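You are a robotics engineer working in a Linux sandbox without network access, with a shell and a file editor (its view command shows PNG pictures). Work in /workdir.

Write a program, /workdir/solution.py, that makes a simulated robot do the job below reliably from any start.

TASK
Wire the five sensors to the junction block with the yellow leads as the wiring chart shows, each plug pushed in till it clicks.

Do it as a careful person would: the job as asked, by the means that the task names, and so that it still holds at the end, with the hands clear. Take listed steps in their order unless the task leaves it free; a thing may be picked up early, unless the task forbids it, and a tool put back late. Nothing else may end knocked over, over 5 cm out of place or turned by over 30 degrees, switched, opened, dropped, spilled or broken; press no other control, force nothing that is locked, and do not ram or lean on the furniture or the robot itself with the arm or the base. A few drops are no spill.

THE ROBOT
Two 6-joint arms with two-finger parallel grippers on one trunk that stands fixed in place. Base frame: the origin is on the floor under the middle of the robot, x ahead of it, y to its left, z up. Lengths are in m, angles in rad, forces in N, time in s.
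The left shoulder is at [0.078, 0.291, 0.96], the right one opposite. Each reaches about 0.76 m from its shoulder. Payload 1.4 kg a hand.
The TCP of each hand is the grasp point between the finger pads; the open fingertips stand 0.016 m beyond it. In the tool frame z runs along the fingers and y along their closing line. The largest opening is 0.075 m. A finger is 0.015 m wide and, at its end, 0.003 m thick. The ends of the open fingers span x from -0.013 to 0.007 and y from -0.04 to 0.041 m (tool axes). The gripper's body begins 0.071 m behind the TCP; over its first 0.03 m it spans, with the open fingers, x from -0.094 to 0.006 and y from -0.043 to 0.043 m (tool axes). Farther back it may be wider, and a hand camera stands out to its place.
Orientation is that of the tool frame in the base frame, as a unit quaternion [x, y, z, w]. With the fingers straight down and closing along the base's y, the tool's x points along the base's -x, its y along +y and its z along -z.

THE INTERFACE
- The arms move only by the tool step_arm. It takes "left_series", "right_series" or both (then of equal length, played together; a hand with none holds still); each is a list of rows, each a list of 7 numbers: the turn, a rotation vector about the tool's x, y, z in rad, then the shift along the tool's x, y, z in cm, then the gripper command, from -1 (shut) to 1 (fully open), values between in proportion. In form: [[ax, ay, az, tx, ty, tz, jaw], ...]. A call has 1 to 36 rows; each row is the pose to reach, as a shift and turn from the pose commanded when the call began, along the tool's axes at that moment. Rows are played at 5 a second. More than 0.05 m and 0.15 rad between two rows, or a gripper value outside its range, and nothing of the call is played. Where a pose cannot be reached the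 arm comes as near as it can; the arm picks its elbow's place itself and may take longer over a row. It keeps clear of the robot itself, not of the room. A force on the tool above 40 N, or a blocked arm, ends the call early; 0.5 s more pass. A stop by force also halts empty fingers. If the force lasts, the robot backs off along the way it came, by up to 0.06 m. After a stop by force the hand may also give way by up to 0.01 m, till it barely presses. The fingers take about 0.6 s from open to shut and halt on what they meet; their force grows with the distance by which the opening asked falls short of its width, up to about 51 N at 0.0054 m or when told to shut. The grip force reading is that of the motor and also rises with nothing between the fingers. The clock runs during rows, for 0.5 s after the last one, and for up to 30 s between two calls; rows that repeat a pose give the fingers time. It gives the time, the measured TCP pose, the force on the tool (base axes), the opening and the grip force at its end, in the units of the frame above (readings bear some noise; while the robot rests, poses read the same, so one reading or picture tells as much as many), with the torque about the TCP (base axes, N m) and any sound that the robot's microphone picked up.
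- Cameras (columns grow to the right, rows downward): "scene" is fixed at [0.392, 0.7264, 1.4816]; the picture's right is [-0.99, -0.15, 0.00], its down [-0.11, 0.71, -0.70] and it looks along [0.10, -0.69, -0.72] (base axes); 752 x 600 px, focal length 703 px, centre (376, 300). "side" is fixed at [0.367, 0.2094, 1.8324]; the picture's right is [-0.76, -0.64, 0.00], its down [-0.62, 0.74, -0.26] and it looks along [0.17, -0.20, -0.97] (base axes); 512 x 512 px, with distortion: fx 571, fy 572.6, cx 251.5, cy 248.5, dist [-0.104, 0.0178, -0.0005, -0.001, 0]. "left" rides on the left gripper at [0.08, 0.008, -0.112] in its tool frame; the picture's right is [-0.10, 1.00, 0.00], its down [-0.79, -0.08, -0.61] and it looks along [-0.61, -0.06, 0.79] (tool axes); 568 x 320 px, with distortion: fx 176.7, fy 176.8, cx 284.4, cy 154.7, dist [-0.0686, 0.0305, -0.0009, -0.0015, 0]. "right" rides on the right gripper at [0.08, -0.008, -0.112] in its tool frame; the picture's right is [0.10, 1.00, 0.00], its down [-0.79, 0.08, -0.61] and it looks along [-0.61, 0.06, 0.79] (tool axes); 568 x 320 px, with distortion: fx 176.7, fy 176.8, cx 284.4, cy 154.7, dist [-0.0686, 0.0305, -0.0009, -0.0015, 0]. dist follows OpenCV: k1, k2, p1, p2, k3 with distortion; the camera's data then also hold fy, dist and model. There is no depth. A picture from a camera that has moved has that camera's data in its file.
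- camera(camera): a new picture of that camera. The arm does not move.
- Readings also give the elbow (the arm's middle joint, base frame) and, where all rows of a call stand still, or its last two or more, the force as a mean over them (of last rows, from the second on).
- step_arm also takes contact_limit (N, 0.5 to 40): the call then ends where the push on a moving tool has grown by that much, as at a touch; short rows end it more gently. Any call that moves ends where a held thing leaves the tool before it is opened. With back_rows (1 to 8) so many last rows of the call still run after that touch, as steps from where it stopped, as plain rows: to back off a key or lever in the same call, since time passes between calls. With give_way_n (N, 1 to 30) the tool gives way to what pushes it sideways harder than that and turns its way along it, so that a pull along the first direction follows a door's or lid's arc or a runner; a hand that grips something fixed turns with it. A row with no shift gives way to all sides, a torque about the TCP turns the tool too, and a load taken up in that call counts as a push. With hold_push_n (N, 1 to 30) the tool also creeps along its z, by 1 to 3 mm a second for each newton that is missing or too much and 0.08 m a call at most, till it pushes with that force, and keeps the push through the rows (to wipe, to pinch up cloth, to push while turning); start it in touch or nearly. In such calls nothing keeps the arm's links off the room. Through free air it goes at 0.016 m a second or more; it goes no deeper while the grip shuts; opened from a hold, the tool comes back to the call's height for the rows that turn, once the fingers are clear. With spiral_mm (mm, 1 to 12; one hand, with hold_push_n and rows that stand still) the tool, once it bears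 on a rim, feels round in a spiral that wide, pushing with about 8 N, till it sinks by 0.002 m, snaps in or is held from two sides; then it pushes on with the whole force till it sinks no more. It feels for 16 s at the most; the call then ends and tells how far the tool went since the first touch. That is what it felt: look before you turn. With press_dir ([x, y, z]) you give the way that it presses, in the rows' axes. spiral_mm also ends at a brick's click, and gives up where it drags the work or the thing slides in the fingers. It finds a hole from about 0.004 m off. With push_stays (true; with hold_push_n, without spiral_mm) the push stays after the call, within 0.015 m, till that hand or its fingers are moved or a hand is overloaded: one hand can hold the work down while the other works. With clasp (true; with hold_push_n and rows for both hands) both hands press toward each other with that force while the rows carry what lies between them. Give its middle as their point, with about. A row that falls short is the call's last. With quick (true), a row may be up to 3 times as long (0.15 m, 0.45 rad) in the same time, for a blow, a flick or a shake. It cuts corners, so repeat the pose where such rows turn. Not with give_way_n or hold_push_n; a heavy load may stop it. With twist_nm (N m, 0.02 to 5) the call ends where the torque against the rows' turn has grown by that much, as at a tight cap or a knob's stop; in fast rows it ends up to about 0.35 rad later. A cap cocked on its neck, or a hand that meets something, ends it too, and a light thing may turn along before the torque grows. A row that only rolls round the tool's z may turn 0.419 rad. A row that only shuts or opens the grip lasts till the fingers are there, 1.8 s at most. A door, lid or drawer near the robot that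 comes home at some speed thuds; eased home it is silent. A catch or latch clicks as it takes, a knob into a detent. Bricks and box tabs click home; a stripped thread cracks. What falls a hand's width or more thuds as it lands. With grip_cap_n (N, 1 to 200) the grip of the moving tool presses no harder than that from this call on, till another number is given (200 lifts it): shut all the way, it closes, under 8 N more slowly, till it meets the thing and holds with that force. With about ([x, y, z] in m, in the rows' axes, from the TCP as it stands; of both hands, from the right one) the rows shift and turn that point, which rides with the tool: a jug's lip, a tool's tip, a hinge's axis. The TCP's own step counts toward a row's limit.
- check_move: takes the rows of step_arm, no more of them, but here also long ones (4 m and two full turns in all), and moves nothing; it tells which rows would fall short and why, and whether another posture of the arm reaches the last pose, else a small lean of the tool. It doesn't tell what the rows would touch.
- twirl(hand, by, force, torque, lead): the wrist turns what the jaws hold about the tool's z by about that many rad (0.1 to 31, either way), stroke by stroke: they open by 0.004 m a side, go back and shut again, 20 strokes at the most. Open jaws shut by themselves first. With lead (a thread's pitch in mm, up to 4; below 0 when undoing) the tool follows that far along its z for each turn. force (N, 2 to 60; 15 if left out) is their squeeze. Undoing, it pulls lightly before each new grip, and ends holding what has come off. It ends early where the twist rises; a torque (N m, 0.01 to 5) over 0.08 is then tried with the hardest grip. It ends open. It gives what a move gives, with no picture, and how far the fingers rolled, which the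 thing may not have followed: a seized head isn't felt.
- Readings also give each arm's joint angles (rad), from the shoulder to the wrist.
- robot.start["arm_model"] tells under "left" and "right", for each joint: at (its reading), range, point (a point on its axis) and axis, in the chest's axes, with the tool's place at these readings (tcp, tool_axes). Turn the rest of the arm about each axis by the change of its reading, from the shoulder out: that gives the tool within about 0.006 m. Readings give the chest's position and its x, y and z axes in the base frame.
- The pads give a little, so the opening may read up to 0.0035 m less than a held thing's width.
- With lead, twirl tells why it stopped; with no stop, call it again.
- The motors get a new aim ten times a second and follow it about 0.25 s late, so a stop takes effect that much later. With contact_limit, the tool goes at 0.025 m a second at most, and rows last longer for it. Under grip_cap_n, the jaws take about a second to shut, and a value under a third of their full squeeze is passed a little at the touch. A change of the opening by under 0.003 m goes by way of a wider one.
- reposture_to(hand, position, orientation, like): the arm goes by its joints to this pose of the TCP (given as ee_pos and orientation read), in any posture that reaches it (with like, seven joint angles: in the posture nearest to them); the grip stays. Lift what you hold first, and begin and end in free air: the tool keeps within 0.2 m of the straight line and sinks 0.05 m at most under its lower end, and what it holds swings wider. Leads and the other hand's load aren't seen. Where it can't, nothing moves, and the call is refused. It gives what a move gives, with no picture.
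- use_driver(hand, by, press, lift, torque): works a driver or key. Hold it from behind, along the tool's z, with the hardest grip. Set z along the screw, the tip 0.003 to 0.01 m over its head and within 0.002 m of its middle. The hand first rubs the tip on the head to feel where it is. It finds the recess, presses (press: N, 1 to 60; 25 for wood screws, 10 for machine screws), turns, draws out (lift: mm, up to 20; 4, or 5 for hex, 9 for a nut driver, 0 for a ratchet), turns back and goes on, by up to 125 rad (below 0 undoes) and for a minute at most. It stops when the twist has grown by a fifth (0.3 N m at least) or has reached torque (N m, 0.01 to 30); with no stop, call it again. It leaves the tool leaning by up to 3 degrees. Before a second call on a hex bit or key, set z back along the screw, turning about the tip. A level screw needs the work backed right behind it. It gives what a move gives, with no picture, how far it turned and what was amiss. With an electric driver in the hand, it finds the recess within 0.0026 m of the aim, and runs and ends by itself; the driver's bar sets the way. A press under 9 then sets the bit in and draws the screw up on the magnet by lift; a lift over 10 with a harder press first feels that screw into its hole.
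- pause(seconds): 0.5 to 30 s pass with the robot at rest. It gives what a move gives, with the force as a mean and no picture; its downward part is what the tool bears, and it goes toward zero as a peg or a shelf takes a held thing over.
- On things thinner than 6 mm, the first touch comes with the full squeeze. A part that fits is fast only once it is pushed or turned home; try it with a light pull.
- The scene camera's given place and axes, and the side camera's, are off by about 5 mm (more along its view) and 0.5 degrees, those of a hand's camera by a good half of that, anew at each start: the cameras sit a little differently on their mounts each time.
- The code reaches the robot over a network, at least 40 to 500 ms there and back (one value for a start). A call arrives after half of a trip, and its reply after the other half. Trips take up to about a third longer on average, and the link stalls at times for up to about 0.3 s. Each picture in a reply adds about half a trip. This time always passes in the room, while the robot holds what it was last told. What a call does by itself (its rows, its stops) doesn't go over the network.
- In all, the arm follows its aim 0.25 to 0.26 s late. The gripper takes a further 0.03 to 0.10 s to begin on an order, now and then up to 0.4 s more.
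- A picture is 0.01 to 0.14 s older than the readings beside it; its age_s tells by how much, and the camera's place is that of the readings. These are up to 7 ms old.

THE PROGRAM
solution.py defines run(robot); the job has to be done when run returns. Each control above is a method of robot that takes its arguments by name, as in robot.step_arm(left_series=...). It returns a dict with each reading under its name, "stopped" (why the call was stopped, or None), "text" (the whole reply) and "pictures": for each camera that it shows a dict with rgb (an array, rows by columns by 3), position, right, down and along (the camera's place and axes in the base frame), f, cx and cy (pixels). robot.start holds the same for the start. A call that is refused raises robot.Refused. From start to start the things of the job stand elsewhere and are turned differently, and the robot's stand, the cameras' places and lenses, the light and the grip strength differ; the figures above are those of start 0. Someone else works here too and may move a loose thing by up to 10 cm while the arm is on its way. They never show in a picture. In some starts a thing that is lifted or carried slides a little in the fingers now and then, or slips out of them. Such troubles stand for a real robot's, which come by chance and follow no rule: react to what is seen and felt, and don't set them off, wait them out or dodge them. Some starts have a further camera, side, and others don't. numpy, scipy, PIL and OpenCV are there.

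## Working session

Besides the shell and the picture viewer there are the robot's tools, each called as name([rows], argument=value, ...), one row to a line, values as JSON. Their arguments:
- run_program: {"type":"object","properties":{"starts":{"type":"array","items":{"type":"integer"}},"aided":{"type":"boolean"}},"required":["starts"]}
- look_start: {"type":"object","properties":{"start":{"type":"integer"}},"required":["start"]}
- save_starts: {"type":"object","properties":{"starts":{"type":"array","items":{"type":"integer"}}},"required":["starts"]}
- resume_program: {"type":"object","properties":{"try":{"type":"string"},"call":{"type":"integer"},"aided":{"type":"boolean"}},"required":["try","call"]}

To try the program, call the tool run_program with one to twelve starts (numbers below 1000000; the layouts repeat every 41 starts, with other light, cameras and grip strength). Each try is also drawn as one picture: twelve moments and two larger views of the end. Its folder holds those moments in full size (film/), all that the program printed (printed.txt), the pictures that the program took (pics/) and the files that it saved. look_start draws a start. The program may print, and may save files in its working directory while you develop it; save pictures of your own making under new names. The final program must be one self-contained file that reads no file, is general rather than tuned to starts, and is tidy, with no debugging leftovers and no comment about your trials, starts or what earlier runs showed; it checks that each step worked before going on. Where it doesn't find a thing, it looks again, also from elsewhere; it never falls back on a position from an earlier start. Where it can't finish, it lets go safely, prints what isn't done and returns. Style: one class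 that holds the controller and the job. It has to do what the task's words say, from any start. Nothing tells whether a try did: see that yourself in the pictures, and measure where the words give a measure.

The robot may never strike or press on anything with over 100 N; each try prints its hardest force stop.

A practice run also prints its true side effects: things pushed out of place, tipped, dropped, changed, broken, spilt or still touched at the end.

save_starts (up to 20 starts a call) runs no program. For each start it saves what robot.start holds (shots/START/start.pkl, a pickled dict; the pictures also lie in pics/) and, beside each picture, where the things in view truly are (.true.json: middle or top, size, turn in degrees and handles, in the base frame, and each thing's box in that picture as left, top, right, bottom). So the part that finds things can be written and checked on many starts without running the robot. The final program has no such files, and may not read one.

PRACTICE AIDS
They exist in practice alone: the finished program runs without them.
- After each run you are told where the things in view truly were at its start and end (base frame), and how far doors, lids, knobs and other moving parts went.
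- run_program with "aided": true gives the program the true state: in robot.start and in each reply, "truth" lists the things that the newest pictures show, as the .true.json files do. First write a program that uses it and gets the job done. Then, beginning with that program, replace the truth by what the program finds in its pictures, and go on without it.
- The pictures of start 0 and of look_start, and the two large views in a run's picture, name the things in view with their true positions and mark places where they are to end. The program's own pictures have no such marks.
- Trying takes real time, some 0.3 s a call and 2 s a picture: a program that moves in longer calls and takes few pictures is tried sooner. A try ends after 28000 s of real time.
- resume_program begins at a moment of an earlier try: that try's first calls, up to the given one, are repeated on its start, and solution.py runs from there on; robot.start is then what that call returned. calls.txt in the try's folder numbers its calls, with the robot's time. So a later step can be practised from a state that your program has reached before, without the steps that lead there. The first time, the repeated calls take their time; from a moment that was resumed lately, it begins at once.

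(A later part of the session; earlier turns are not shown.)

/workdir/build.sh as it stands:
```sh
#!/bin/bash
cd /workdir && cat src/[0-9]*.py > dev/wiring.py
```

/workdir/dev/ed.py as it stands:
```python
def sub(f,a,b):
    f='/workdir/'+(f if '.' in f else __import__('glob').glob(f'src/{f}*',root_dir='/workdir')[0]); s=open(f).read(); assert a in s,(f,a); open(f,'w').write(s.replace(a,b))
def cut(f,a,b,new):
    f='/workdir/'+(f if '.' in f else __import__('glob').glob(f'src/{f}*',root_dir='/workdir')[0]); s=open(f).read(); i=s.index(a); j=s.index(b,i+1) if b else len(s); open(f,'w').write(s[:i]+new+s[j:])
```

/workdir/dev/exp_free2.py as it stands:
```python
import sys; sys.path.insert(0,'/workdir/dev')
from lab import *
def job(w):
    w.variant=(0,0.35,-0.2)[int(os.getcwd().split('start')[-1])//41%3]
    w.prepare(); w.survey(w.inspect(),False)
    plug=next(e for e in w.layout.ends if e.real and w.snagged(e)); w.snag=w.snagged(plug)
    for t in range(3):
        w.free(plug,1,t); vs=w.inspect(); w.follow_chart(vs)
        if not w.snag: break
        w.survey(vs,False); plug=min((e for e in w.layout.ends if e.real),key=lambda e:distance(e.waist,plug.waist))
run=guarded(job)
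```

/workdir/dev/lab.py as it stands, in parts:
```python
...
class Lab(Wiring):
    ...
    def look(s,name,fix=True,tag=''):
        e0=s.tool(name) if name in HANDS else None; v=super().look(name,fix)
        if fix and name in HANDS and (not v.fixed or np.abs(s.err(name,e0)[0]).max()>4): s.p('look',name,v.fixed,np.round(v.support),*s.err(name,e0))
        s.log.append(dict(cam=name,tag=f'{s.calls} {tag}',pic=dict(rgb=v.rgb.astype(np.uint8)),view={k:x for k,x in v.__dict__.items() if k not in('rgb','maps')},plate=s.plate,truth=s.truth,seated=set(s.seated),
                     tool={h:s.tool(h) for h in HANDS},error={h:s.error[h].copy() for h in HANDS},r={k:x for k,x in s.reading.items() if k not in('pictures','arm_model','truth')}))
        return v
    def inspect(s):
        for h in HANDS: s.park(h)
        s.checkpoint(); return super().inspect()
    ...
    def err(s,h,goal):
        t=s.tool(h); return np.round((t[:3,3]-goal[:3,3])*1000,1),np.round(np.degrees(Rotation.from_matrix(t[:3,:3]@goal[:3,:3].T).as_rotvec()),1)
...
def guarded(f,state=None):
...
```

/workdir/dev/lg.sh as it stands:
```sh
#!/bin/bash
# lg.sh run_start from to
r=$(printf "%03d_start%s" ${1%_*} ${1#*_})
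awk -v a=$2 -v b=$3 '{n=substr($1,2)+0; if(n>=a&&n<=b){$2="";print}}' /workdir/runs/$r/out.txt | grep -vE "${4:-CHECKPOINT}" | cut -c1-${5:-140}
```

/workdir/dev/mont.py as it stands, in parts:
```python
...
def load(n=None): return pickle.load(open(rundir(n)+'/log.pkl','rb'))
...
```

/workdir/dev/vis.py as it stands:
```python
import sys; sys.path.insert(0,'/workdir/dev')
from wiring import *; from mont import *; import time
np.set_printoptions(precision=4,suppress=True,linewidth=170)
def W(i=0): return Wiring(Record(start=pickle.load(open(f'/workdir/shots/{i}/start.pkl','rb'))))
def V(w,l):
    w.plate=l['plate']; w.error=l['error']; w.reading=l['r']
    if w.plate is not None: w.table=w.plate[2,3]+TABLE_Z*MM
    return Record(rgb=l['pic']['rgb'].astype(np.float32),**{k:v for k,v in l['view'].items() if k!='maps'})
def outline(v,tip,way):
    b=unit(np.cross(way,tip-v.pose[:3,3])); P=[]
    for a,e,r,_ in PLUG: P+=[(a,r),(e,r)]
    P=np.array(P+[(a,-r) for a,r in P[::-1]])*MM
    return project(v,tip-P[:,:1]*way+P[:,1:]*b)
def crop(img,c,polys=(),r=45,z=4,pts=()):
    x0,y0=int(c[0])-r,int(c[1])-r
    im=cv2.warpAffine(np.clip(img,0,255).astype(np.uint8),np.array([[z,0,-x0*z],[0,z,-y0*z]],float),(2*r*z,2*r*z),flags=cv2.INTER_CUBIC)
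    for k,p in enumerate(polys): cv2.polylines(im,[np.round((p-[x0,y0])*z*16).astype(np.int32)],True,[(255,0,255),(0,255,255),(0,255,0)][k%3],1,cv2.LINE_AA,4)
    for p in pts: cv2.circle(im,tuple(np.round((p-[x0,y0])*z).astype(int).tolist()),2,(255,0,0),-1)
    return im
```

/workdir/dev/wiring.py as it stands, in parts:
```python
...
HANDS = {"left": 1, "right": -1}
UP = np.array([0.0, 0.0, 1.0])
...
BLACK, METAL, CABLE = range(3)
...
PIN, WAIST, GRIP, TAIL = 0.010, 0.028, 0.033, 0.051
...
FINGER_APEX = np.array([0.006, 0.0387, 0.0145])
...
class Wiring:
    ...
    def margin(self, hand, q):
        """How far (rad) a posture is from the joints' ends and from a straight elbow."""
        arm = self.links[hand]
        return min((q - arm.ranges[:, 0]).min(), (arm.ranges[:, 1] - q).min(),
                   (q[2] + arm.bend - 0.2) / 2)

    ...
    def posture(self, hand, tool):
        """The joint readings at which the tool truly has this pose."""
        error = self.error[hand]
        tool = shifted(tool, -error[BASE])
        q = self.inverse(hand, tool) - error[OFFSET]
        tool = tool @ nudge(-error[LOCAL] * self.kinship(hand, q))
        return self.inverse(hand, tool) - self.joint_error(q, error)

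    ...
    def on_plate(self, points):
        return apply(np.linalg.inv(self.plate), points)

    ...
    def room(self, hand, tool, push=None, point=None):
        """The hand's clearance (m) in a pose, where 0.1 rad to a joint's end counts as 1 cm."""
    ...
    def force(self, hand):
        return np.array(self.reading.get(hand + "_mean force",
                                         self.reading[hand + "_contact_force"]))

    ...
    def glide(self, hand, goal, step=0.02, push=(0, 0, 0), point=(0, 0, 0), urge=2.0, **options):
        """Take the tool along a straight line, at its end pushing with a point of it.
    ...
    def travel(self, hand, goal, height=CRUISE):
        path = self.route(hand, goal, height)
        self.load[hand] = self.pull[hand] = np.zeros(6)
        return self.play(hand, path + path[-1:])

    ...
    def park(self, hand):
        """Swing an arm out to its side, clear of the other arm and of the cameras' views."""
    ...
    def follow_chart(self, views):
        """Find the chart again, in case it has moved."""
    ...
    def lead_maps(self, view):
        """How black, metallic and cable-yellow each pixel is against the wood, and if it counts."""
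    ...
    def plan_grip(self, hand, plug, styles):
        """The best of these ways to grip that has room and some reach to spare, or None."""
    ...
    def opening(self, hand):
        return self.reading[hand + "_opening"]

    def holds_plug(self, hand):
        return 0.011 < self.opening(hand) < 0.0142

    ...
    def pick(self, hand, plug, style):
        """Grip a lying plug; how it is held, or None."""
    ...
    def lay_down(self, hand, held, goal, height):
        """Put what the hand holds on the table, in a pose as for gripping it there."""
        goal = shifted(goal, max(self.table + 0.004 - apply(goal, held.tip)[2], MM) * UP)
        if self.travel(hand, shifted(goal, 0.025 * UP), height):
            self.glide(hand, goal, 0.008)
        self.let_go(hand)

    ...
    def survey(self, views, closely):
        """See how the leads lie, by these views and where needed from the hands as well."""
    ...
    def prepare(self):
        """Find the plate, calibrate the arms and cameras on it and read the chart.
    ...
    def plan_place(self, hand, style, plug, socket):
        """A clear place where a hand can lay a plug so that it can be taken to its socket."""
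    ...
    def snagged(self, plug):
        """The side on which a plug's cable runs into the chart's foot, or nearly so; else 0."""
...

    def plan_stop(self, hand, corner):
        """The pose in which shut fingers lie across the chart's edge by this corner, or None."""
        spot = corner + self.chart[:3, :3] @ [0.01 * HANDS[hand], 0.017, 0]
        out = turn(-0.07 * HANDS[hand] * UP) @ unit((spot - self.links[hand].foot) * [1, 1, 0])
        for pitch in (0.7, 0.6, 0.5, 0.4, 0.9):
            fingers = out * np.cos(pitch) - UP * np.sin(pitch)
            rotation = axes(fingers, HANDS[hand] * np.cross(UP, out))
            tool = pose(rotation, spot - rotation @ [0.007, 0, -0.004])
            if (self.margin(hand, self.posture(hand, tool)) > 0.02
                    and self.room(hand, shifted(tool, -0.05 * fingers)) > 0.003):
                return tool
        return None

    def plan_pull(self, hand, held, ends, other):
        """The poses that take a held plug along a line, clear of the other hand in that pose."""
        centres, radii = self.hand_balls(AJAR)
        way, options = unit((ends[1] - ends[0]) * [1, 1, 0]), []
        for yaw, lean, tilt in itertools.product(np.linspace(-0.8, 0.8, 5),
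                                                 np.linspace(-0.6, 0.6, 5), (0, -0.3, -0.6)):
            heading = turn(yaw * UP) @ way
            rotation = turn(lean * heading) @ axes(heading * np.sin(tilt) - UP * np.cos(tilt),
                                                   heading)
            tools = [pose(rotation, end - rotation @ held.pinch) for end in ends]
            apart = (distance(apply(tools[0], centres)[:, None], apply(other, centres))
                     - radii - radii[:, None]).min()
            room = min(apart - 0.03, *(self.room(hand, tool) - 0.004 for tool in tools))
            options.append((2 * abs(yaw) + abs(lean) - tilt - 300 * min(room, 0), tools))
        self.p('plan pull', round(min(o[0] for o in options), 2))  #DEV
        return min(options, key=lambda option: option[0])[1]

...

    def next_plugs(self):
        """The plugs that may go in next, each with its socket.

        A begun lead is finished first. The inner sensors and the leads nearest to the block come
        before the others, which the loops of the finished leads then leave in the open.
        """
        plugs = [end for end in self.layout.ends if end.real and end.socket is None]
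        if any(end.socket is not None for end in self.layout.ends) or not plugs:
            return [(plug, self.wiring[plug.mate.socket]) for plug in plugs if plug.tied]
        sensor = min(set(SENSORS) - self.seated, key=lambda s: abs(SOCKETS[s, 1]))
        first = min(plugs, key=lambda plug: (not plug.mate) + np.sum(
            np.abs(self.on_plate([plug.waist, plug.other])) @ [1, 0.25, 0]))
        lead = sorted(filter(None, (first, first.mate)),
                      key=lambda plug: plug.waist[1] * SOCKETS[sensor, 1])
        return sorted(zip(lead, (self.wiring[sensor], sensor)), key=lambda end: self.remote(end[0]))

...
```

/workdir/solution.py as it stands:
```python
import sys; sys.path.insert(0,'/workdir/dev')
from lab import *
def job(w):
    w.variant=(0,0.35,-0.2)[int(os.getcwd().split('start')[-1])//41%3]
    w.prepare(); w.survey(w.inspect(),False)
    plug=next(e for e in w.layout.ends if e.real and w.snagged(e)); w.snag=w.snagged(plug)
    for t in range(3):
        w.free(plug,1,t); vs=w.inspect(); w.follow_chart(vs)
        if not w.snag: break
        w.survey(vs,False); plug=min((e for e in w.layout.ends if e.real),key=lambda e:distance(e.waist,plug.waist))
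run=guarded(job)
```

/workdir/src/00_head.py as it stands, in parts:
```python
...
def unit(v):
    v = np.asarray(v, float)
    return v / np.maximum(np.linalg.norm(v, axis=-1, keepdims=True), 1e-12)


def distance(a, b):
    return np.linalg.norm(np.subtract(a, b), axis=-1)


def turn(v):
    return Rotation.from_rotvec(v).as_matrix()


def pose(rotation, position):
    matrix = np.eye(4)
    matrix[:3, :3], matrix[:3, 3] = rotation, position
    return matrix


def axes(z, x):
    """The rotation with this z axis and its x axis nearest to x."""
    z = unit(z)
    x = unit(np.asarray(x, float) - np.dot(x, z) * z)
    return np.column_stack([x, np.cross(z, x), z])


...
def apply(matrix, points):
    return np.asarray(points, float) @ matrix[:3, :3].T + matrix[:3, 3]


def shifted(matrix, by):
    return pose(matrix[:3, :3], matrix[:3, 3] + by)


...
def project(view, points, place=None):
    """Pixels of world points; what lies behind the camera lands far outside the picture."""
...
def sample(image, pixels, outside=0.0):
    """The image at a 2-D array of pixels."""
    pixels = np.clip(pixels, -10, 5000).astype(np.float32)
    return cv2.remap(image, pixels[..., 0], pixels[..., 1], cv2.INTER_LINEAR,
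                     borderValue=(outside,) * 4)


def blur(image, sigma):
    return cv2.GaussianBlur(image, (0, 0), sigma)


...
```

View /workdir/tmp/m.png

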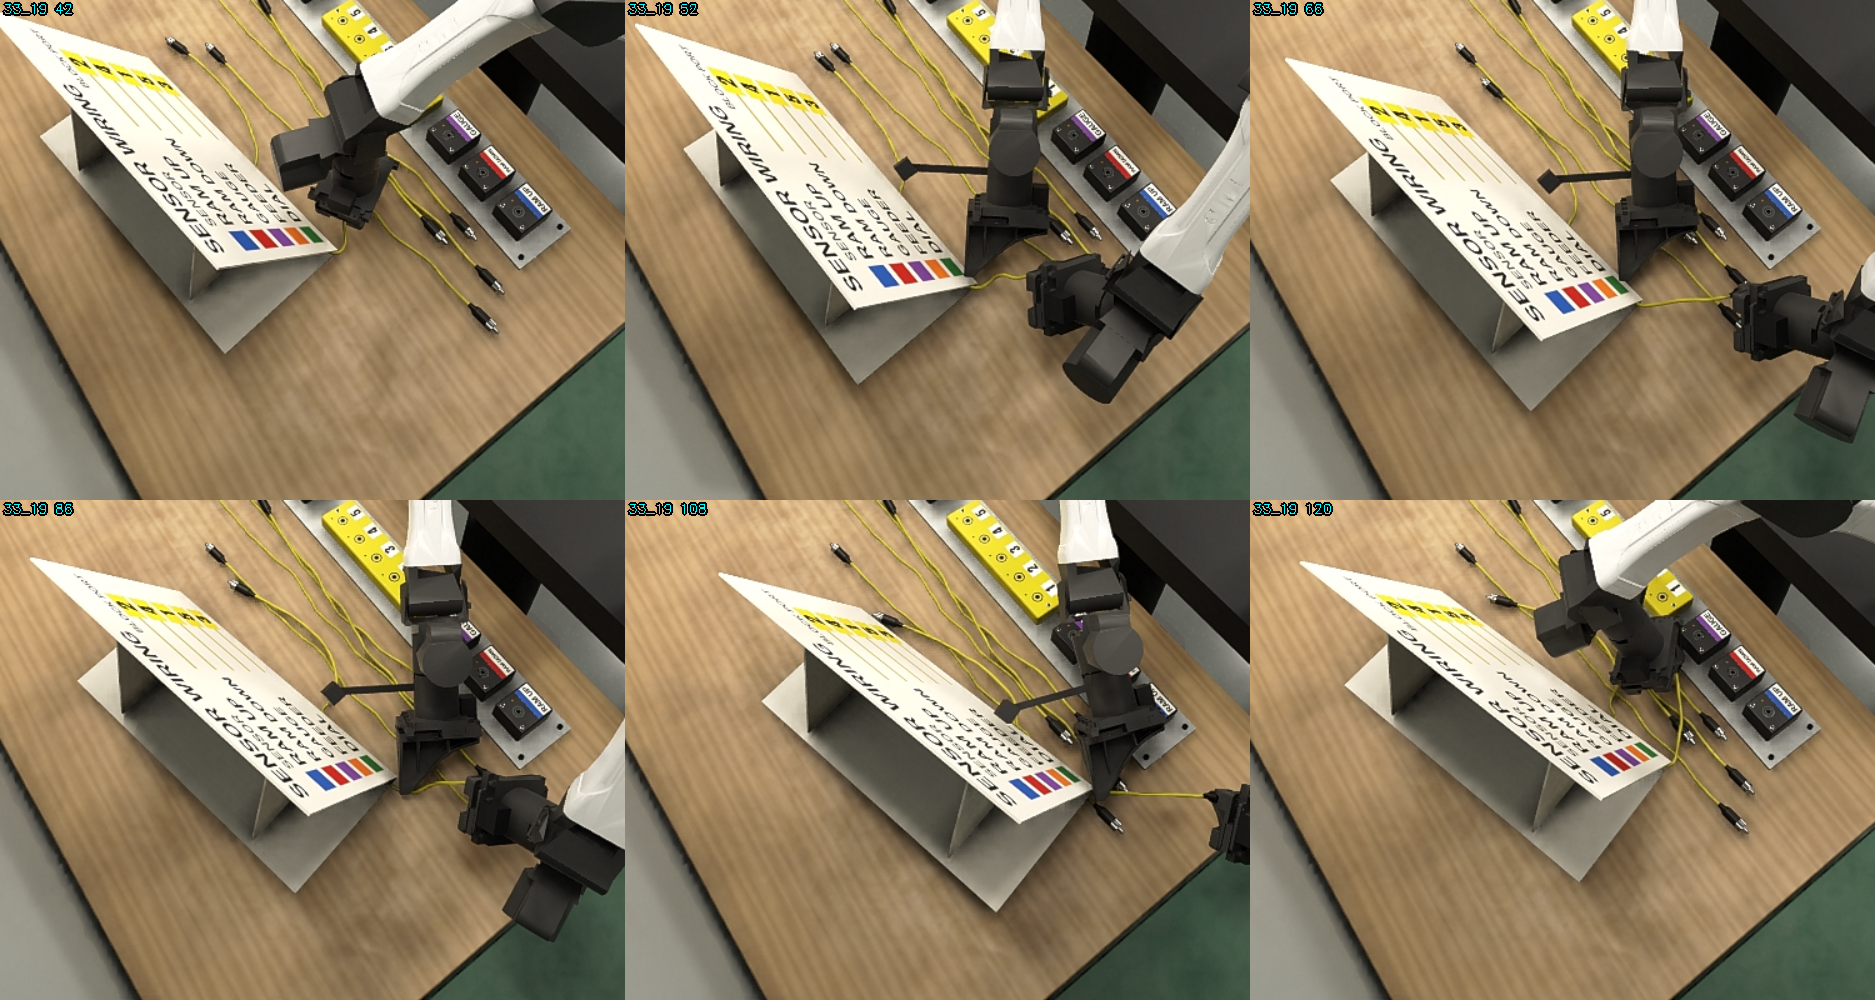

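```bash
cd /workdir && ls runs/029_start19 runs/030_start4; dev/lg.sh 29_19 20 500 'CHECKPOINT|calibrate|look |pick fit|gentle|survey' 150 | tail -22; dev/lg.sh 29_4 20 500 'CHECKPOINT|calibrate|look |pick fit|gentle|survey' 150 | tail -16
```

```text
runs/029_start19:
calls.txt
film
film.png
log.pkl
out.txt
pics
printed.txt
solution.py
state_22.pkl
state_40.pkl

runs/030_start4:
calls.txt
film
film.png
log.pkl
out.txt
pics
printed.txt
solution.py
state_22.pkl
state_56.pkl
[22  chart [ 0.27 0.0204 -0.038 ] 0.6102 [6.8823 8.9776] [4 3 2 1 0] [2 4 0 3 1]
[24  caught -0.0263 -1.0 [0.6431 0.3406 0.7543] ((-1.0400000000000003), (-0.06000000000000005), (1.1000000000000003), 0)
[32  high [ 2.6 -0.2 6. ] [ 0.1 -0.8 -0.1]
[35  landed [ 2.3 -0.6 5.2] [-0. -0.5 -0.2] [4.5 0.2 2.7]
[37  shut 0.0131 42.4 [ 3.6 -0.9 4.9] [ 0.1 -0.9 -0.3]
[40  chart [-0. -2. 4.] 0.71
[44  at [-4.1 -0.3 9.6] [-0.3 0.1 -0.1] [-6.9 -2.5 2.3] [ 3. -2. 10.] 0.54
[47  press 3 [ 7.2 -0. 2.1] [ 0.6 -0.4 0.3] [-7.9 -1.9 6.1] [16. -2. 41.] 0.55
[50  press 7 [ 5.2 -0.8 -1.6] [ 0.4 -0.3 -0. ] [1.9 2.1 4.5] [17. -2. 42.] 0.56
[53  press 12 [ 1.8 -2.9 -9.4] [-0.5 0.6 -0.5] [-0.9 2. 9. ] [17. -3. 43.] 0.56
[56  pull 0.015 [-1.7 -8.3 -4.1] [-0.9 0.7 -0.5] [ 6.4 -1.5 0.2] [-3.5 0.2 7.9] 0.0131 [17. -2. 44.] 0.57
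[60  pull 0.03 [-2. -6.5 -3.7] [-1.1 0.7 -0.9] [-0.9 -1.8 0.6] [-1.5 0.1 4.4] 0.0131 [25. 13. 32.] 0.58
[64  pull 0.045 [-3.7 -4.9 -6.4] [-0.7 0.7 -0.5] [ 0.7 -1.8 0.7] [-1.4 0.5 6. ] 0.0128 [26. 30. 20.] 0.57
[68  pull 0.06 [-1.1 -5.5 -4.8] [-0.4 0.3 -0.5] [ 3.4 -2.1 -1.3] [-2.3 0. 6.2] 0.0128 [27. 44. 12.] 0.55
[72  pull 0.08 [-0.8 -8.5 -3.5] [-1.8 0.6 -0.7] [-3.4 -2.4 -0.6] [-2.9 0.7 6.4] 0.0128 [29. 59. 5.] 0.54
[76  pull 0.1 [-0.8 -6.7 -2.7] [-1. 0.5 -0.5] [7.2 0.1 0.2] [-2.3 -0.3 6.6] 0.0128 [46. 74. 81.] 0.49
[80  pull 0.13 [ 0.5 -6.2 -1.3] [-0.7 0.2 -0.4] [ 0.5 -1.2 0.3] [-1.9 0.2 7.5] 0.0128 [ 41. 64. 152.] 0.31
[84  pull 0.16 [ 1.5 -6.9 -1.3] [-1.6 0.1 -0.8] [-1.2 -1.4 0.8] [-2.7 0.8 7. ] 0.0128 [ 60. -62. 30.] 0.21
[88  pull 0.2 [ 0.3 -4.6 -4.2] [-0.4 -0.3 -0.5] [-1.6 -2. -0.5] [-2.1 0. 6.6] 0.0128 [ 49. -69. 117.] 0.21
[52  shut 0.0114 43.2 [3.9 1.6 2.3] [ 0.2 -0.9 -0. ]
[54  chart [ 3. 3. -8.] 0.78
[56  >> step_arm stopped in row 4 (right hand): the held thing left the tool; the commanded pose is now the measured one
[59  at [0.9 0.1 8.1] [-0. -0.5 0.3] [-3.4 0.7 1.5] [8. 1. 7.] 0.77
[61  press 3 [ 4.9 -2. 2.7] [-0.1 -0.4 -0.2] [-6.6 0.3 4.3] [12. 1. 18.] 0.78
[63  press 7 [ 2.2 -1.6 -11.8] [-0.1 0.4 -0.4] [-2.4 -1.2 6.7] [17. -0. 30.] 0.79
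[65  press 12 [ -5.7 2.5 -22.4] [0.2 2.6 0.1] [ 2.2 -2.2 5. ] [18. 0. 29.] 0.79
[67  pull 0.015 [-3. 5.5 -4.4] [1. 0.7 1.1] [5. 0.5 0.3] [-0.4 -1.2 4.8] 0.007 [18. 0. 29.] 0.79
[70  pull 0.03 [ 1.5 0.2 -3.6] [ 0.3 -0.4 -0. ] [ 5.8 2.1 -1.4] [-2.8 -1.2 5.9] 0.007 [18. 0. 29.] 0.79
[73  pull 0.045 [-1.4 2.6 -4.2] [ 0.5 -0.3 0.9] [ 0.4 0. -0.8] [-1.4 -0.5 5.5] 0.007 [17. -0. 28.] 0.79
[76  pull 0.06 [-1.1 3.1 -3.9] [0.5 0. 0.9] [ 4. 1.9 -1.1] [-1.6 -1.2 6. ] 0.007 [18. 0. 29.] 0.79
[79  pull 0.08 [-1.8 3.7 -4.2] [0.6 0.3 0.8] [ 5.4 -0.2 -2.2] [-2. -0.6 6.4] 0.007 [18. 0. 29.] 0.79
[82  pull 0.1 [-3.1 4.7 -4.7] [1.3 0.4 1.2] [ 2. 1.2 -0.6] [-1.8 -0.3 5. ] 0.007 [18. 0. 29.] 0.79
[85  pull 0.13 [-3.5 -0.6 -4.8] [1. 0.8 0.7] [ 5.5 0.9 -2.1] [-0.7 -1.2 5.7] 0.007 [18. 0. 29.] 0.79
[88  pull 0.16 [3.2 1. 7.2] [-0.1 -0.7 0.5] [ 3.8 -0.8 0.1] [-1.8 -0.8 6.3] 0.007 [18. 0. 29.] 0.79
[91  pull 0.2 [ 1. 1.6 -7. ] [ 0.3 -0.3 0.7] [-3. 0.9 1.3] [-1.9 -0.3 5.8] 0.007 [18. 0. 29.] 0.79
```

View /workdir/runs/029_start19/film.png

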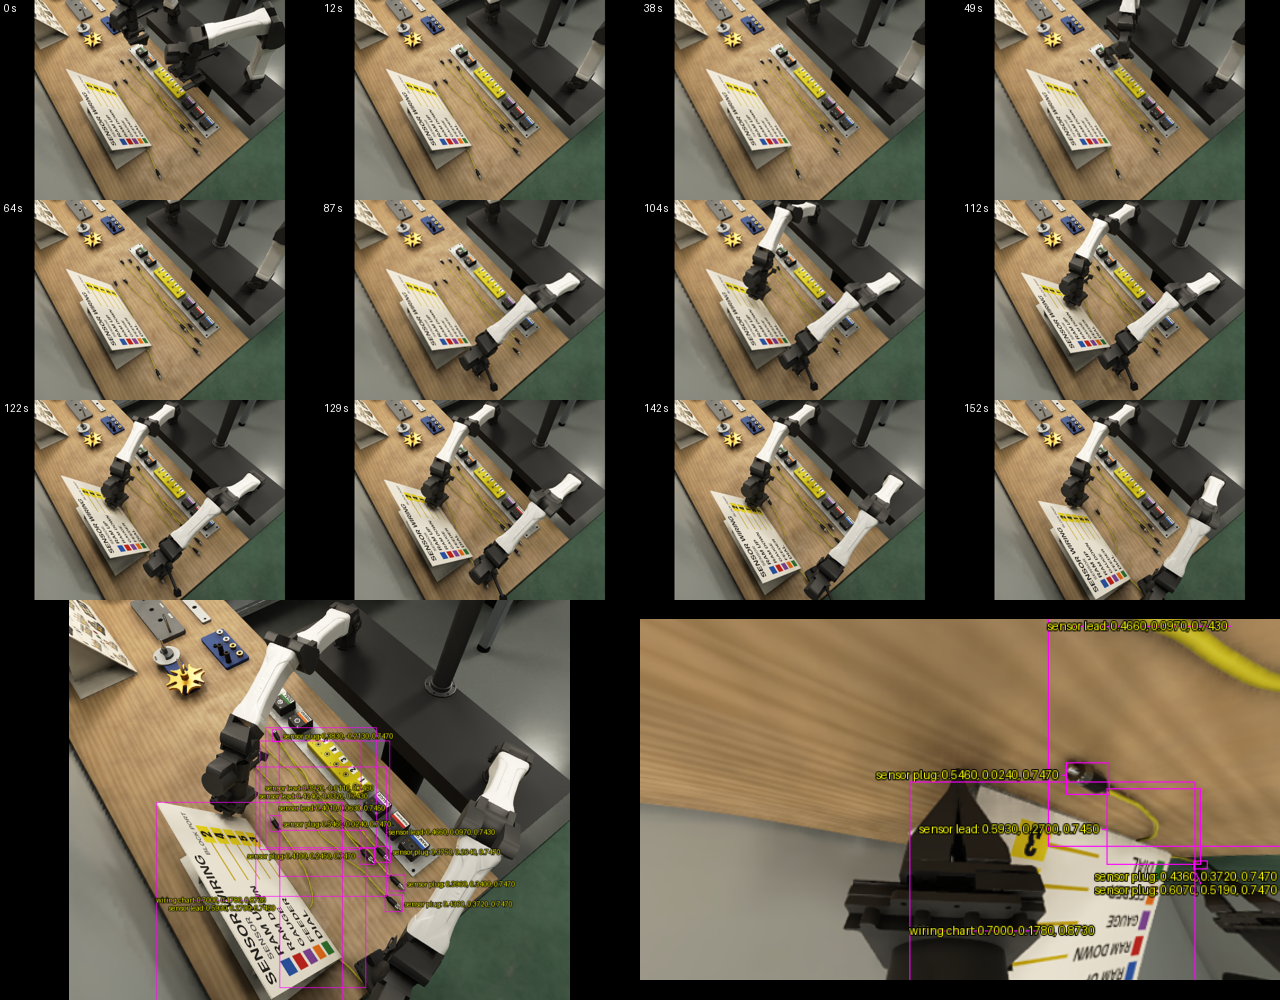

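```bash
cd /workdir && cat > dev/t28.py <<'E'
import sys; sys.path.insert(0,'/workdir/dev')
from vis import *
for r,inb in ((15,0.045),(4,0.045),(19,0.15)):
    w=W(0); f=sorted(glob.glob(f'runs/033_start{r}/state_*.pkl'),key=lambda f:int(f.split('_')[-1][:-4]))[0]; w.__dict__.update(pickle.load(open(f,'rb')))
    side=-1 if r in(15,19) else 1; home=w.chart.copy()
    for hand in sorted(HANDS,key=lambda h:HANDS[h]*side):
      out=[]
      for tug in (0,0.02,0.04,0.06,0.08):
        piv=apply(home,[-side*0.16,0,0]); R=turn(-side*tug/0.37*UP); w.chart=pose(R,piv-R@piv)@home
        best=None
        for beta in sorted(np.arange(-0.8,0.81,0.1),key=abs):
            for p in np.arange(-0.1,0.9,0.1):
                rot=w.chart[:3,:3]@turn([0,0,beta])@turn([-p,0,0])@axes((0,0,-1),(0,-1,0))
                spot=apply(w.chart,[side*(0.21-inb),0.012+0.04*abs(np.sin(beta)),0])
                T=pose(rot,spot-rot@(FINGER_APEX*[1,0,1]))
                if best is None and w.margin(hand,w.posture(hand,T))>0.02 and w.room(hand,shifted(T,0.025*unit(w.chart[:3,2]*[1,1,0])))>0.008: best=(round(beta,1),round(p,1),round(float(np.arcsin(-rot[2,2])),2))
        out.append(best and tuple(map(float,best)))
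      print(r,hand,out)
E
python dev/t28.py
```

```text
15 left [(0.4, -0.1, 0.43), (0.1, 0.0, 0.52), (0.1, 0.0, 0.52), (0.1, 0.0, 0.52), (0.1, 0.0, 0.52)]
15 right [(-0.1, 0.0, 0.52), (-0.0, 0.1, 0.62), (-0.0, 0.1, 0.62), (-0.0, 0.1, 0.62), (-0.0, 0.1, 0.62)]
4 right [None, (-0.4, -0.1, 0.43), (-0.3, 0.0, 0.52), (-0.1, 0.0, 0.52), (-0.3, 0.1, 0.62)]
4 left [(-0.0, 0.1, 0.62), (-0.0, 0.1, 0.62), (-0.0, 0.1, 0.62), (-0.0, 0.1, 0.62), (-0.0, 0.3, 0.82)]
19 left [(-0.0, 0.1, 0.62), (-0.0, 0.1, 0.62), (-0.0, 0.1, 0.62), (-0.0, 0.1, 0.62), (-0.0, 0.1, 0.62)]
19 right [(-0.0, 0.1, 0.62), (-0.0, 0.1, 0.62), (-0.0, 0.1, 0.62), (-0.0, 0.1, 0.62), (-0.0, 0.1, 0.62)]
```

```bash
cd /workdir && cp -r src src_bak_033 && python - <<'E'
import sys; sys.path.insert(0,'dev')
from ed import *
cut('70','    def plan_stop','    def plan_pull','''    def plan_stop(self, hand, x):
        """The pose in which open fingertips touch the chart either side of this x, or None."""
        for roll, pitch in itertools.product((0, 0.2, -0.2, 0.4, -0.4), (0.2, 0.1, 0, -0.1)):
            rotation = (self.chart[:3, :3] @ turn([0, 0, roll]) @ turn([-pitch, 0, 0])
                        @ axes((0, 0, -1), (0, -1, 0)))
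            spot = apply(self.chart, [x, 0.028 + 0.03 * abs(roll), 0])
            tool = pose(rotation, spot - rotation @ (FINGER_APEX * [1, 0, 1]))
            if (self.margin(hand, self.posture(hand, tool)) > 0.05
                    and self.room(hand, shifted(tool, -0.04 * self.plate[:3, 0])) > 0.012):
                return tool
        return None

''')
cut('70','    def tug','    def next_plugs','''    def crossing(self, views, end):
        """The x on the chart's foot from which a taut cable runs to this point."""
        xs = np.arange(-0.2, 0.2, 0.002)
        feet = apply(self.chart, np.outer(xs, [1, 0, 0]))[:, None]
        points = feet + np.arange(0.006, 0.06, 0.002)[:, None] * unit(end - feet)
        seen = sum(sample(self.lead_maps(view), project(view, points))[..., CABLE] for view in views)
        return xs[blur(seen, 2).mean(1).argmax()]

    def free(self, plug, socket, tries):
        """Free a lead from the chart's foot. None if there is no way to, else whether it worked."""
        other, hand = sorted(HANDS, key=lambda hand: HANDS[hand] * self.snag)
        styles = [style for style in self.styles("shift", tries) if abs(style.yaw) < 1.5]
        style = self.plan_grip(hand, plug, styles)
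        self.p('FREE', self.on_plate(plug.waist), hand, style and (style.yaw, style.tilt, style.lean))  #DEV
        held = style and self.pick(hand, plug, style)
        if not held:
            return style and False
        corner, foot = self.corner(self.snag), apply(self.chart, [0.13 * self.snag, 0, 0])
        way = unit(self.chart[:3, :3] @ [-self.variant * self.snag, 0, 1])
        first, last = self.plan_pull(hand, held, foot + np.outer(distance(foot, plug.waist) + [-0.08, 0.15], way), self.tool(other))
        self.travel(hand, first, 0.05)
        stop = None
        for pull in np.arange(0, 0.36, 0.015):
            goal = shifted(first, pull * way)
            if self.room(hand, goal) < 0 or not self.glide(hand, goal, 0.005) or not self.holds_plug(hand):
                break
            views = [self.look(name) for name in self.cameras]
            self.follow_chart(views)
            self.p('pull', pull, self.err(hand, goal)[0], self.force(hand), stop is not None and self.err(other, stop)[0], np.round(1000 * (self.chart_place - self.chart_home)), self.opening(hand))  #DEV
            if stop is None and distance(self.corner(self.snag), corner) > 0.01:
                x = self.crossing(views, apply(self.tool(hand), held.tip - TAIL * held.way))
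                stop = self.plan_stop(other, self.snag * min(self.snag * x + 0.02, 0.162))
                self.p('crossing', x, stop is not None)  #DEV
                if stop is not None:
                    self.jaw[other], before = 0.075, shifted(stop, 0.03 * self.chart[:3, 2])
                    beside = shifted(before, 0.15 * self.snag * self.chart[:3, 0])
                    self.travel(other, beside) and self.glide(other, before) and self.glide(other, stop, 0.005)
        self.glide(hand, shifted(self.tool(hand), -0.05 * way))
        if stop is not None:
            self.glide(other, before)
            self.glide(other, beside)
            self.park(other)
        self.follow_chart([self.look(name) for name in self.cameras])
        self.snag, place = 0, self.plan_place(hand, style, plug, socket)
        self.lay_down(hand, held, place.goal, 0.02)
        plug.waist, plug.checked = place.waist, False
        return not self.snag

''')
open('dev/exp_free2.py','w').write('''import sys; sys.path.insert(0,'/workdir/dev')
from lab import *
def job(w):
    w.variant=(0.45,0.7)[int(os.getcwd().split('start')[-1])//41%2]
    w.prepare(); w.survey(w.inspect(),False)
    plug=next(e for e in w.layout.ends if e.real and w.snagged(e)); w.snag=w.snagged(plug)
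    w.free(plug.mate,1,0); w.follow_chart(w.inspect())
run=guarded(job)
''')
E
./build.sh; cp dev/exp_free2.py solution.py
```

```text
(no output)
```

run_program(starts=[15,56,4,45,19,60], aided=true)

```text
start 15: the program ran to its end; ended at 201 s after 130 calls; force stops 0; side effects: none; picture: runs/034_start15/film.png
truly, at the start (base frame, m): sensor lead middle [0.475, 0.039, 0.744]; sensor plug middle [0.49, 0.315, 0.747], turned -95.0 degrees; sensor plug middle [0.47, -0.237, 0.747], turned -1.0 degrees; sensor lead middle [0.515, 0.101, 0.743]; sensor plug middle [0.471, 0.375, 0.747], turned 9.0 degrees; sensor plug middle [0.559, -0.172, 0.747], turned 10.0 degrees; sensor lead middle [0.493, 0.113, 0.745]; sensor plug middle [0.532, 0.387, 0.747], turned -3.0 degrees; sensor plug middle [0.464, -0.161, 0.747], turned -96.0 degrees; sensor lead middle [0.632, -0.132, 0.743]; sensor plug middle [0.635, 0.144, 0.747], turned -5.0 degrees; sensor plug middle [0.633, -0.409, 0.747], turned -7.0 degrees; sensor lead middle [0.674, -0.059, 0.745]; sensor plug middle [0.731, 0.211, 0.747], turned -7.0 degrees; sensor plug middle [0.605, -0.327, 0.747], turned -108.0 degrees
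truly, at the end (base frame, m): sensor lead middle [0.475, 0.039, 0.744]; sensor plug middle [0.49, 0.315, 0.747], turned -95.0 degrees; sensor plug middle [0.47, -0.237, 0.747], turned -1.0 degrees; sensor lead middle [0.515, 0.101, 0.743]; sensor plug middle [0.471, 0.375, 0.747], turned 9.0 degrees; sensor plug middle [0.559, -0.172, 0.747], turned 10.0 degrees; sensor lead middle [0.493, 0.113, 0.745]; sensor plug middle [0.532, 0.387, 0.747], turned -3.0 degrees; sensor plug middle [0.464, -0.161, 0.747], turned -96.0 degrees; sensor lead middle [0.632, -0.132, 0.743]; sensor plug middle [0.635, 0.145, 0.747], turned -3.0 degrees; sensor plug middle [0.633, -0.409, 0.747], turned 0.0 degrees; sensor lead middle [0.68, -0.199, 0.75]; sensor plug middle [0.695, 0.018, 0.754], turned 131.0 degrees; sensor plug middle [0.532, -0.35, 0.747], turned -93.0 degrees; pump cover middle [0.1, 0.815, 0.747], turned -5.0 degrees

start 56: the program ran to its end; ended at 206 s after 129 calls; force stops 0; side effects: none; picture: runs/034_start56/film.png
truly, at the start (base frame, m): sensor lead middle [0.475, 0.039, 0.744]; sensor plug middle [0.49, 0.315, 0.747], turned -95.0 degrees; sensor plug middle [0.469, -0.237, 0.747], turned -1.0 degrees; sensor lead middle [0.515, 0.101, 0.743]; sensor plug middle [0.471, 0.374, 0.747], turned 9.0 degrees; sensor plug middle [0.559, -0.172, 0.747], turned 10.0 degrees; sensor lead middle [0.493, 0.113, 0.745]; sensor plug middle [0.532, 0.387, 0.747], turned -3.0 degrees; sensor plug middle [0.464, -0.161, 0.747], turned -96.0 degrees; sensor lead middle [0.632, -0.133, 0.743]; sensor plug middle [0.635, 0.144, 0.747], turned -5.0 degrees; sensor plug middle [0.633, -0.409, 0.747], turned -7.0 degrees; sensor lead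 middle [0.674, -0.059, 0.745]; sensor plug middle [0.731, 0.211, 0.747], turned -7.0 degrees; sensor plug middle [0.605, -0.328, 0.747], turned -108.0 degrees; foot bush middle [0.397, -0.558, 0.755], turned 180.0 degrees
truly, at the end (base frame, m): sensor lead middle [0.475, 0.039, 0.744]; sensor plug middle [0.49, 0.315, 0.747], turned -95.0 degrees; sensor plug middle [0.469, -0.237, 0.747], turned -1.0 degrees; sensor lead middle [0.515, 0.101, 0.743]; sensor plug middle [0.471, 0.374, 0.747], turned 9.0 degrees; sensor plug middle [0.559, -0.172, 0.747], turned 10.0 degrees; sensor lead middle [0.493, 0.113, 0.745]; sensor plug middle [0.532, 0.387, 0.747], turned -3.0 degrees; sensor plug middle [0.464, -0.161, 0.747], turned -96.0 degrees; sensor lead middle [0.632, -0.133, 0.743]; sensor plug middle [0.635, 0.144, 0.747], turned -5.0 degrees; sensor plug middle [0.633, -0.409, 0.747], turned -2.0 degrees; sensor lead middle [0.677, -0.204, 0.753]; sensor plug middle [0.699, -0.004, 0.751], turned 130.0 degrees; sensor plug middle [0.526, -0.314, 0.747], turned -94.0 degrees

start 4: the program ran to its end; ended at 169 s after 94 calls; force stops 0; side effects: none; picture: runs/034_start4/film.png
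truly, at the start (base frame, m): sensor lead middle [0.488, 0.157, 0.743]; sensor plug middle [0.494, 0.43, 0.747], turned 6.0 degrees; sensor plug middle [0.486, -0.115, 0.747], turned 19.0 degrees; sensor lead middle [0.51, -0.017, 0.744]; sensor plug middle [0.463, 0.255, 0.747], turned -82.0 degrees; sensor plug middle [0.547, -0.291, 0.747], turned 8.0 degrees; sensor lead middle [0.581, 0.063, 0.743]; sensor plug middle [0.584, 0.341, 0.747], turned 0.0 degrees; sensor plug middle [0.578, -0.214, 0.747], turned 0.0 degrees; sensor lead middle [0.609, 0.152, 0.743]; sensor plug middle [0.623, 0.429, 0.747], turned -2.0 degrees; sensor plug middle [0.594, -0.124, 0.747], turned -3.0 degrees; sensor lead middle [0.676, 0.181, 0.745]; sensor plug middle [0.649, 0.457, 0.747], turned 6.0 degrees; sensor plug middle [0.699, -0.093, 0.747], turned -179.0 degrees; foot bush middle [0.397, -0.458, 0.755], turned 180.0 degrees
truly, at the end (base frame, m): sensor lead middle [0.477, 0.161, 0.743]; sensor plug middle [0.482, 0.438, 0.747], turned 7.0 degrees; sensor plug middle [0.485, -0.117, 0.747], turned 12.0 degrees; sensor lead middle [0.504, -0.019, 0.744]; sensor plug middle [0.463, 0.255, 0.747], turned -139.0 degrees; sensor plug middle [0.547, -0.293, 0.747], turned 15.0 degrees; sensor lead middle [0.513, 0.102, 0.743]; sensor plug middle [0.576, 0.347, 0.747], turned -39.0 degrees; sensor plug middle [0.57, -0.163, 0.747], turned 22.0 degrees; sensor lead middle [0.537, 0.23, 0.745]; sensor plug middle [0.646, 0.475, 0.747], turned 157.0 degrees; sensor plug middle [0.539, -0.019, 0.747], turned 17.0 degrees; sensor lead middle [0.461, 0.264, 0.763]; sensor plug middle [0.511, 0.457, 0.747], turned -105.0 degrees; sensor plug middle [0.581, 0.1, 0.747],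 turned -148.0 degrees; foot bush middle [0.397, -0.503, 0.755], turned 180.0 degrees

start 45: the program ran to its end; ended at 181 s after 98 calls; force stops 0; side effects: none; picture: runs/034_start45/film.png
truly, at the start (base frame, m): sensor lead middle [0.488, 0.157, 0.743]; sensor plug middle [0.494, 0.43, 0.747], turned 6.0 degrees; sensor plug middle [0.486, -0.115, 0.747], turned 19.0 degrees; sensor lead middle [0.51, -0.017, 0.744]; sensor plug middle [0.463, 0.255, 0.747], turned -82.0 degrees; sensor plug middle [0.547, -0.291, 0.747], turned 8.0 degrees; sensor lead middle [0.581, 0.063, 0.743]; sensor plug middle [0.584, 0.341, 0.747], turned 0.0 degrees; sensor plug middle [0.578, -0.214, 0.747], turned 0.0 degrees; sensor lead middle [0.609, 0.152, 0.743]; sensor plug middle [0.623, 0.429, 0.747], turned -2.0 degrees; sensor plug middle [0.594, -0.124, 0.747], turned -3.0 degrees; sensor lead middle [0.676, 0.181, 0.745]; sensor plug middle [0.649, 0.457, 0.747], turned 6.0 degrees; sensor plug middle [0.699, -0.093, 0.747], turned -179.0 degrees; foot bush middle [0.397, -0.458, 0.755], turned 180.0 degrees
truly, at the end (base frame, m): sensor lead middle [0.47, 0.169, 0.743]; sensor plug middle [0.497, 0.444, 0.747], turned 0.0 degrees; sensor plug middle [0.484, -0.107, 0.747], turned 2.0 degrees; sensor lead middle [0.498, -0.012, 0.744]; sensor plug middle [0.459, 0.262, 0.752], turned 180.0 degrees; sensor plug middle [0.546, -0.285, 0.747], turned 9.0 degrees; sensor lead middle [0.499, 0.125, 0.743]; sensor plug middle [0.562, 0.36, 0.747], turned 38.0 degrees; sensor plug middle [0.563, -0.139, 0.747], turned 15.0 degrees; sensor lead middle [0.532, 0.263, 0.743]; sensor plug middle [0.657, 0.497, 0.747], turned -10.0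 degrees; sensor plug middle [0.53, 0.013, 0.747], turned 18.0 degrees; sensor lead middle [0.542, 0.35, 0.746]; sensor plug middle [0.477, 0.517, 0.747], turned -116.0 degrees; sensor plug middle [0.571, 0.132, 0.748], turned -111.0 degrees; foot bush middle [0.397, -0.503, 0.755], turned 180.0 degrees

start 19: the program ran to its end; ended at 248 s after 133 calls; force stops 0; side effects: none; picture: runs/034_start19/film.png
truly, at the start (base frame, m): sensor lead middle [0.392, -0.011, 0.745]; sensor plug middle [0.375, 0.264, 0.747], turned -177.0 degrees; sensor plug middle [0.393, -0.288, 0.747], turned -3.0 degrees; sensor lead middle [0.401, 0.063, 0.745]; sensor plug middle [0.396, 0.34, 0.747], turned -175.0 degrees; sensor plug middle [0.383, -0.213, 0.747], turned -13.0 degrees; sensor lead middle [0.466, 0.097, 0.743]; sensor plug middle [0.436, 0.372, 0.747], turned 7.0 degrees; sensor plug middle [0.496, -0.179, 0.747], turned 7.0 degrees; sensor lead middle [0.424, -0.032, 0.743]; sensor plug middle [0.41, 0.245, 0.747], turned 6.0 degrees; sensor plug middle [0.438, -0.309, 0.747], turned 4.0 degrees; sensor lead middle [0.594, 0.073, 0.744]; sensor plug middle [0.642, 0.346, 0.747], turned -12.0 degrees; sensor plug middle [0.547, -0.2, 0.747], turned 171.0 degrees; wiring chart middle [0.678, 0.006, 0.873], turned -92.0 degrees
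truly, at the end (base frame, m): sensor lead middle [0.392, -0.011, 0.745]; sensor plug middle [0.375, 0.264, 0.747], turned -177.0 degrees; sensor plug middle [0.393, -0.288, 0.747], turned -3.0 degrees; sensor lead middle [0.401, 0.063, 0.745]; sensor plug middle [0.396, 0.34, 0.747], turned -175.0 degrees; sensor plug middle [0.383, -0.213, 0.747], turned -12.0 degrees; sensor lead middle [0.466, 0.097, 0.743]; sensor plug middle [0.436, 0.373, 0.747], turned 8.0 degrees; sensor plug middle [0.496, -0.179, 0.747], turned 7.0 degrees; sensor lead middle [0.424, -0.032, 0.743]; sensor plug middle [0.41, 0.245, 0.747], turned 9.0 degrees; sensor plug middle [0.438, -0.309, 0.747], turned 6.0 degrees; sensor lead middle [0.441, 0.005, 0.754]; sensor plug middle [0.485, -0.239, 0.747], turned 13.0 degrees; foot bush middle [0.297, -0.558, 0.755], turned 180.0 degrees; foot bush middle [0.297, -0.603, 0.755], turned 180.0 degrees

start 60: the program ran to its end; ended at 234 s after 130 calls; force stops 0; side effects: none; picture: runs/034_start60/film.png
truly, at the start (base frame, m): sensor lead middle [0.392, -0.011, 0.745]; sensor plug middle [0.375, 0.264, 0.747], turned -177.0 degrees; sensor plug middle [0.393, -0.288, 0.747], turned -3.0 degrees; sensor lead middle [0.401, 0.063, 0.745]; sensor plug middle [0.396, 0.34, 0.747], turned -175.0 degrees; sensor plug middle [0.383, -0.213, 0.747], turned -13.0 degrees; sensor lead middle [0.466, 0.097, 0.743]; sensor plug middle [0.436, 0.372, 0.747], turned 7.0 degrees; sensor plug middle [0.496, -0.179, 0.747], turned 7.0 degrees; sensor lead middle [0.424, -0.032, 0.743]; sensor plug middle [0.41, 0.245, 0.747], turned 6.0 degrees; sensor plug middle [0.438, -0.309, 0.747], turned 4.0 degrees; sensor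 lead middle [0.594, 0.073, 0.744]; sensor plug middle [0.642, 0.346, 0.747], turned -12.0 degrees; sensor plug middle [0.547, -0.2, 0.747], turned 171.0 degrees; foot bush middle [0.297, -0.558, 0.755], turned 180.0 degrees
truly, at the end (base frame, m): sensor lead middle [0.392, -0.011, 0.745]; sensor plug middle [0.375, 0.264, 0.747], turned -177.0 degrees; sensor plug middle [0.393, -0.288, 0.747], turned -3.0 degrees; sensor lead middle [0.401, 0.063, 0.745]; sensor plug middle [0.396, 0.34, 0.747], turned -175.0 degrees; sensor plug middle [0.383, -0.213, 0.747], turned -13.0 degrees; sensor lead middle [0.466, 0.097, 0.743]; sensor plug middle [0.436, 0.373, 0.747], turned 11.0 degrees; sensor plug middle [0.496, -0.179, 0.747], turned 12.0 degrees; sensor lead middle [0.424, -0.032, 0.743]; sensor plug middle [0.41, 0.245, 0.747], turned 6.0 degrees; sensor plug middle [0.438, -0.309, 0.747], turned 4.0 degrees; sensor lead middle [0.499, 0.013, 0.752]; sensor plug middle [0.557, 0.162, 0.75], turned -19.0 degrees; sensor plug middle [0.481, -0.231, 0.747], turned -168.0 degrees; foot bush middle [0.297, -0.558, 0.755], turned 180.0 degrees
```

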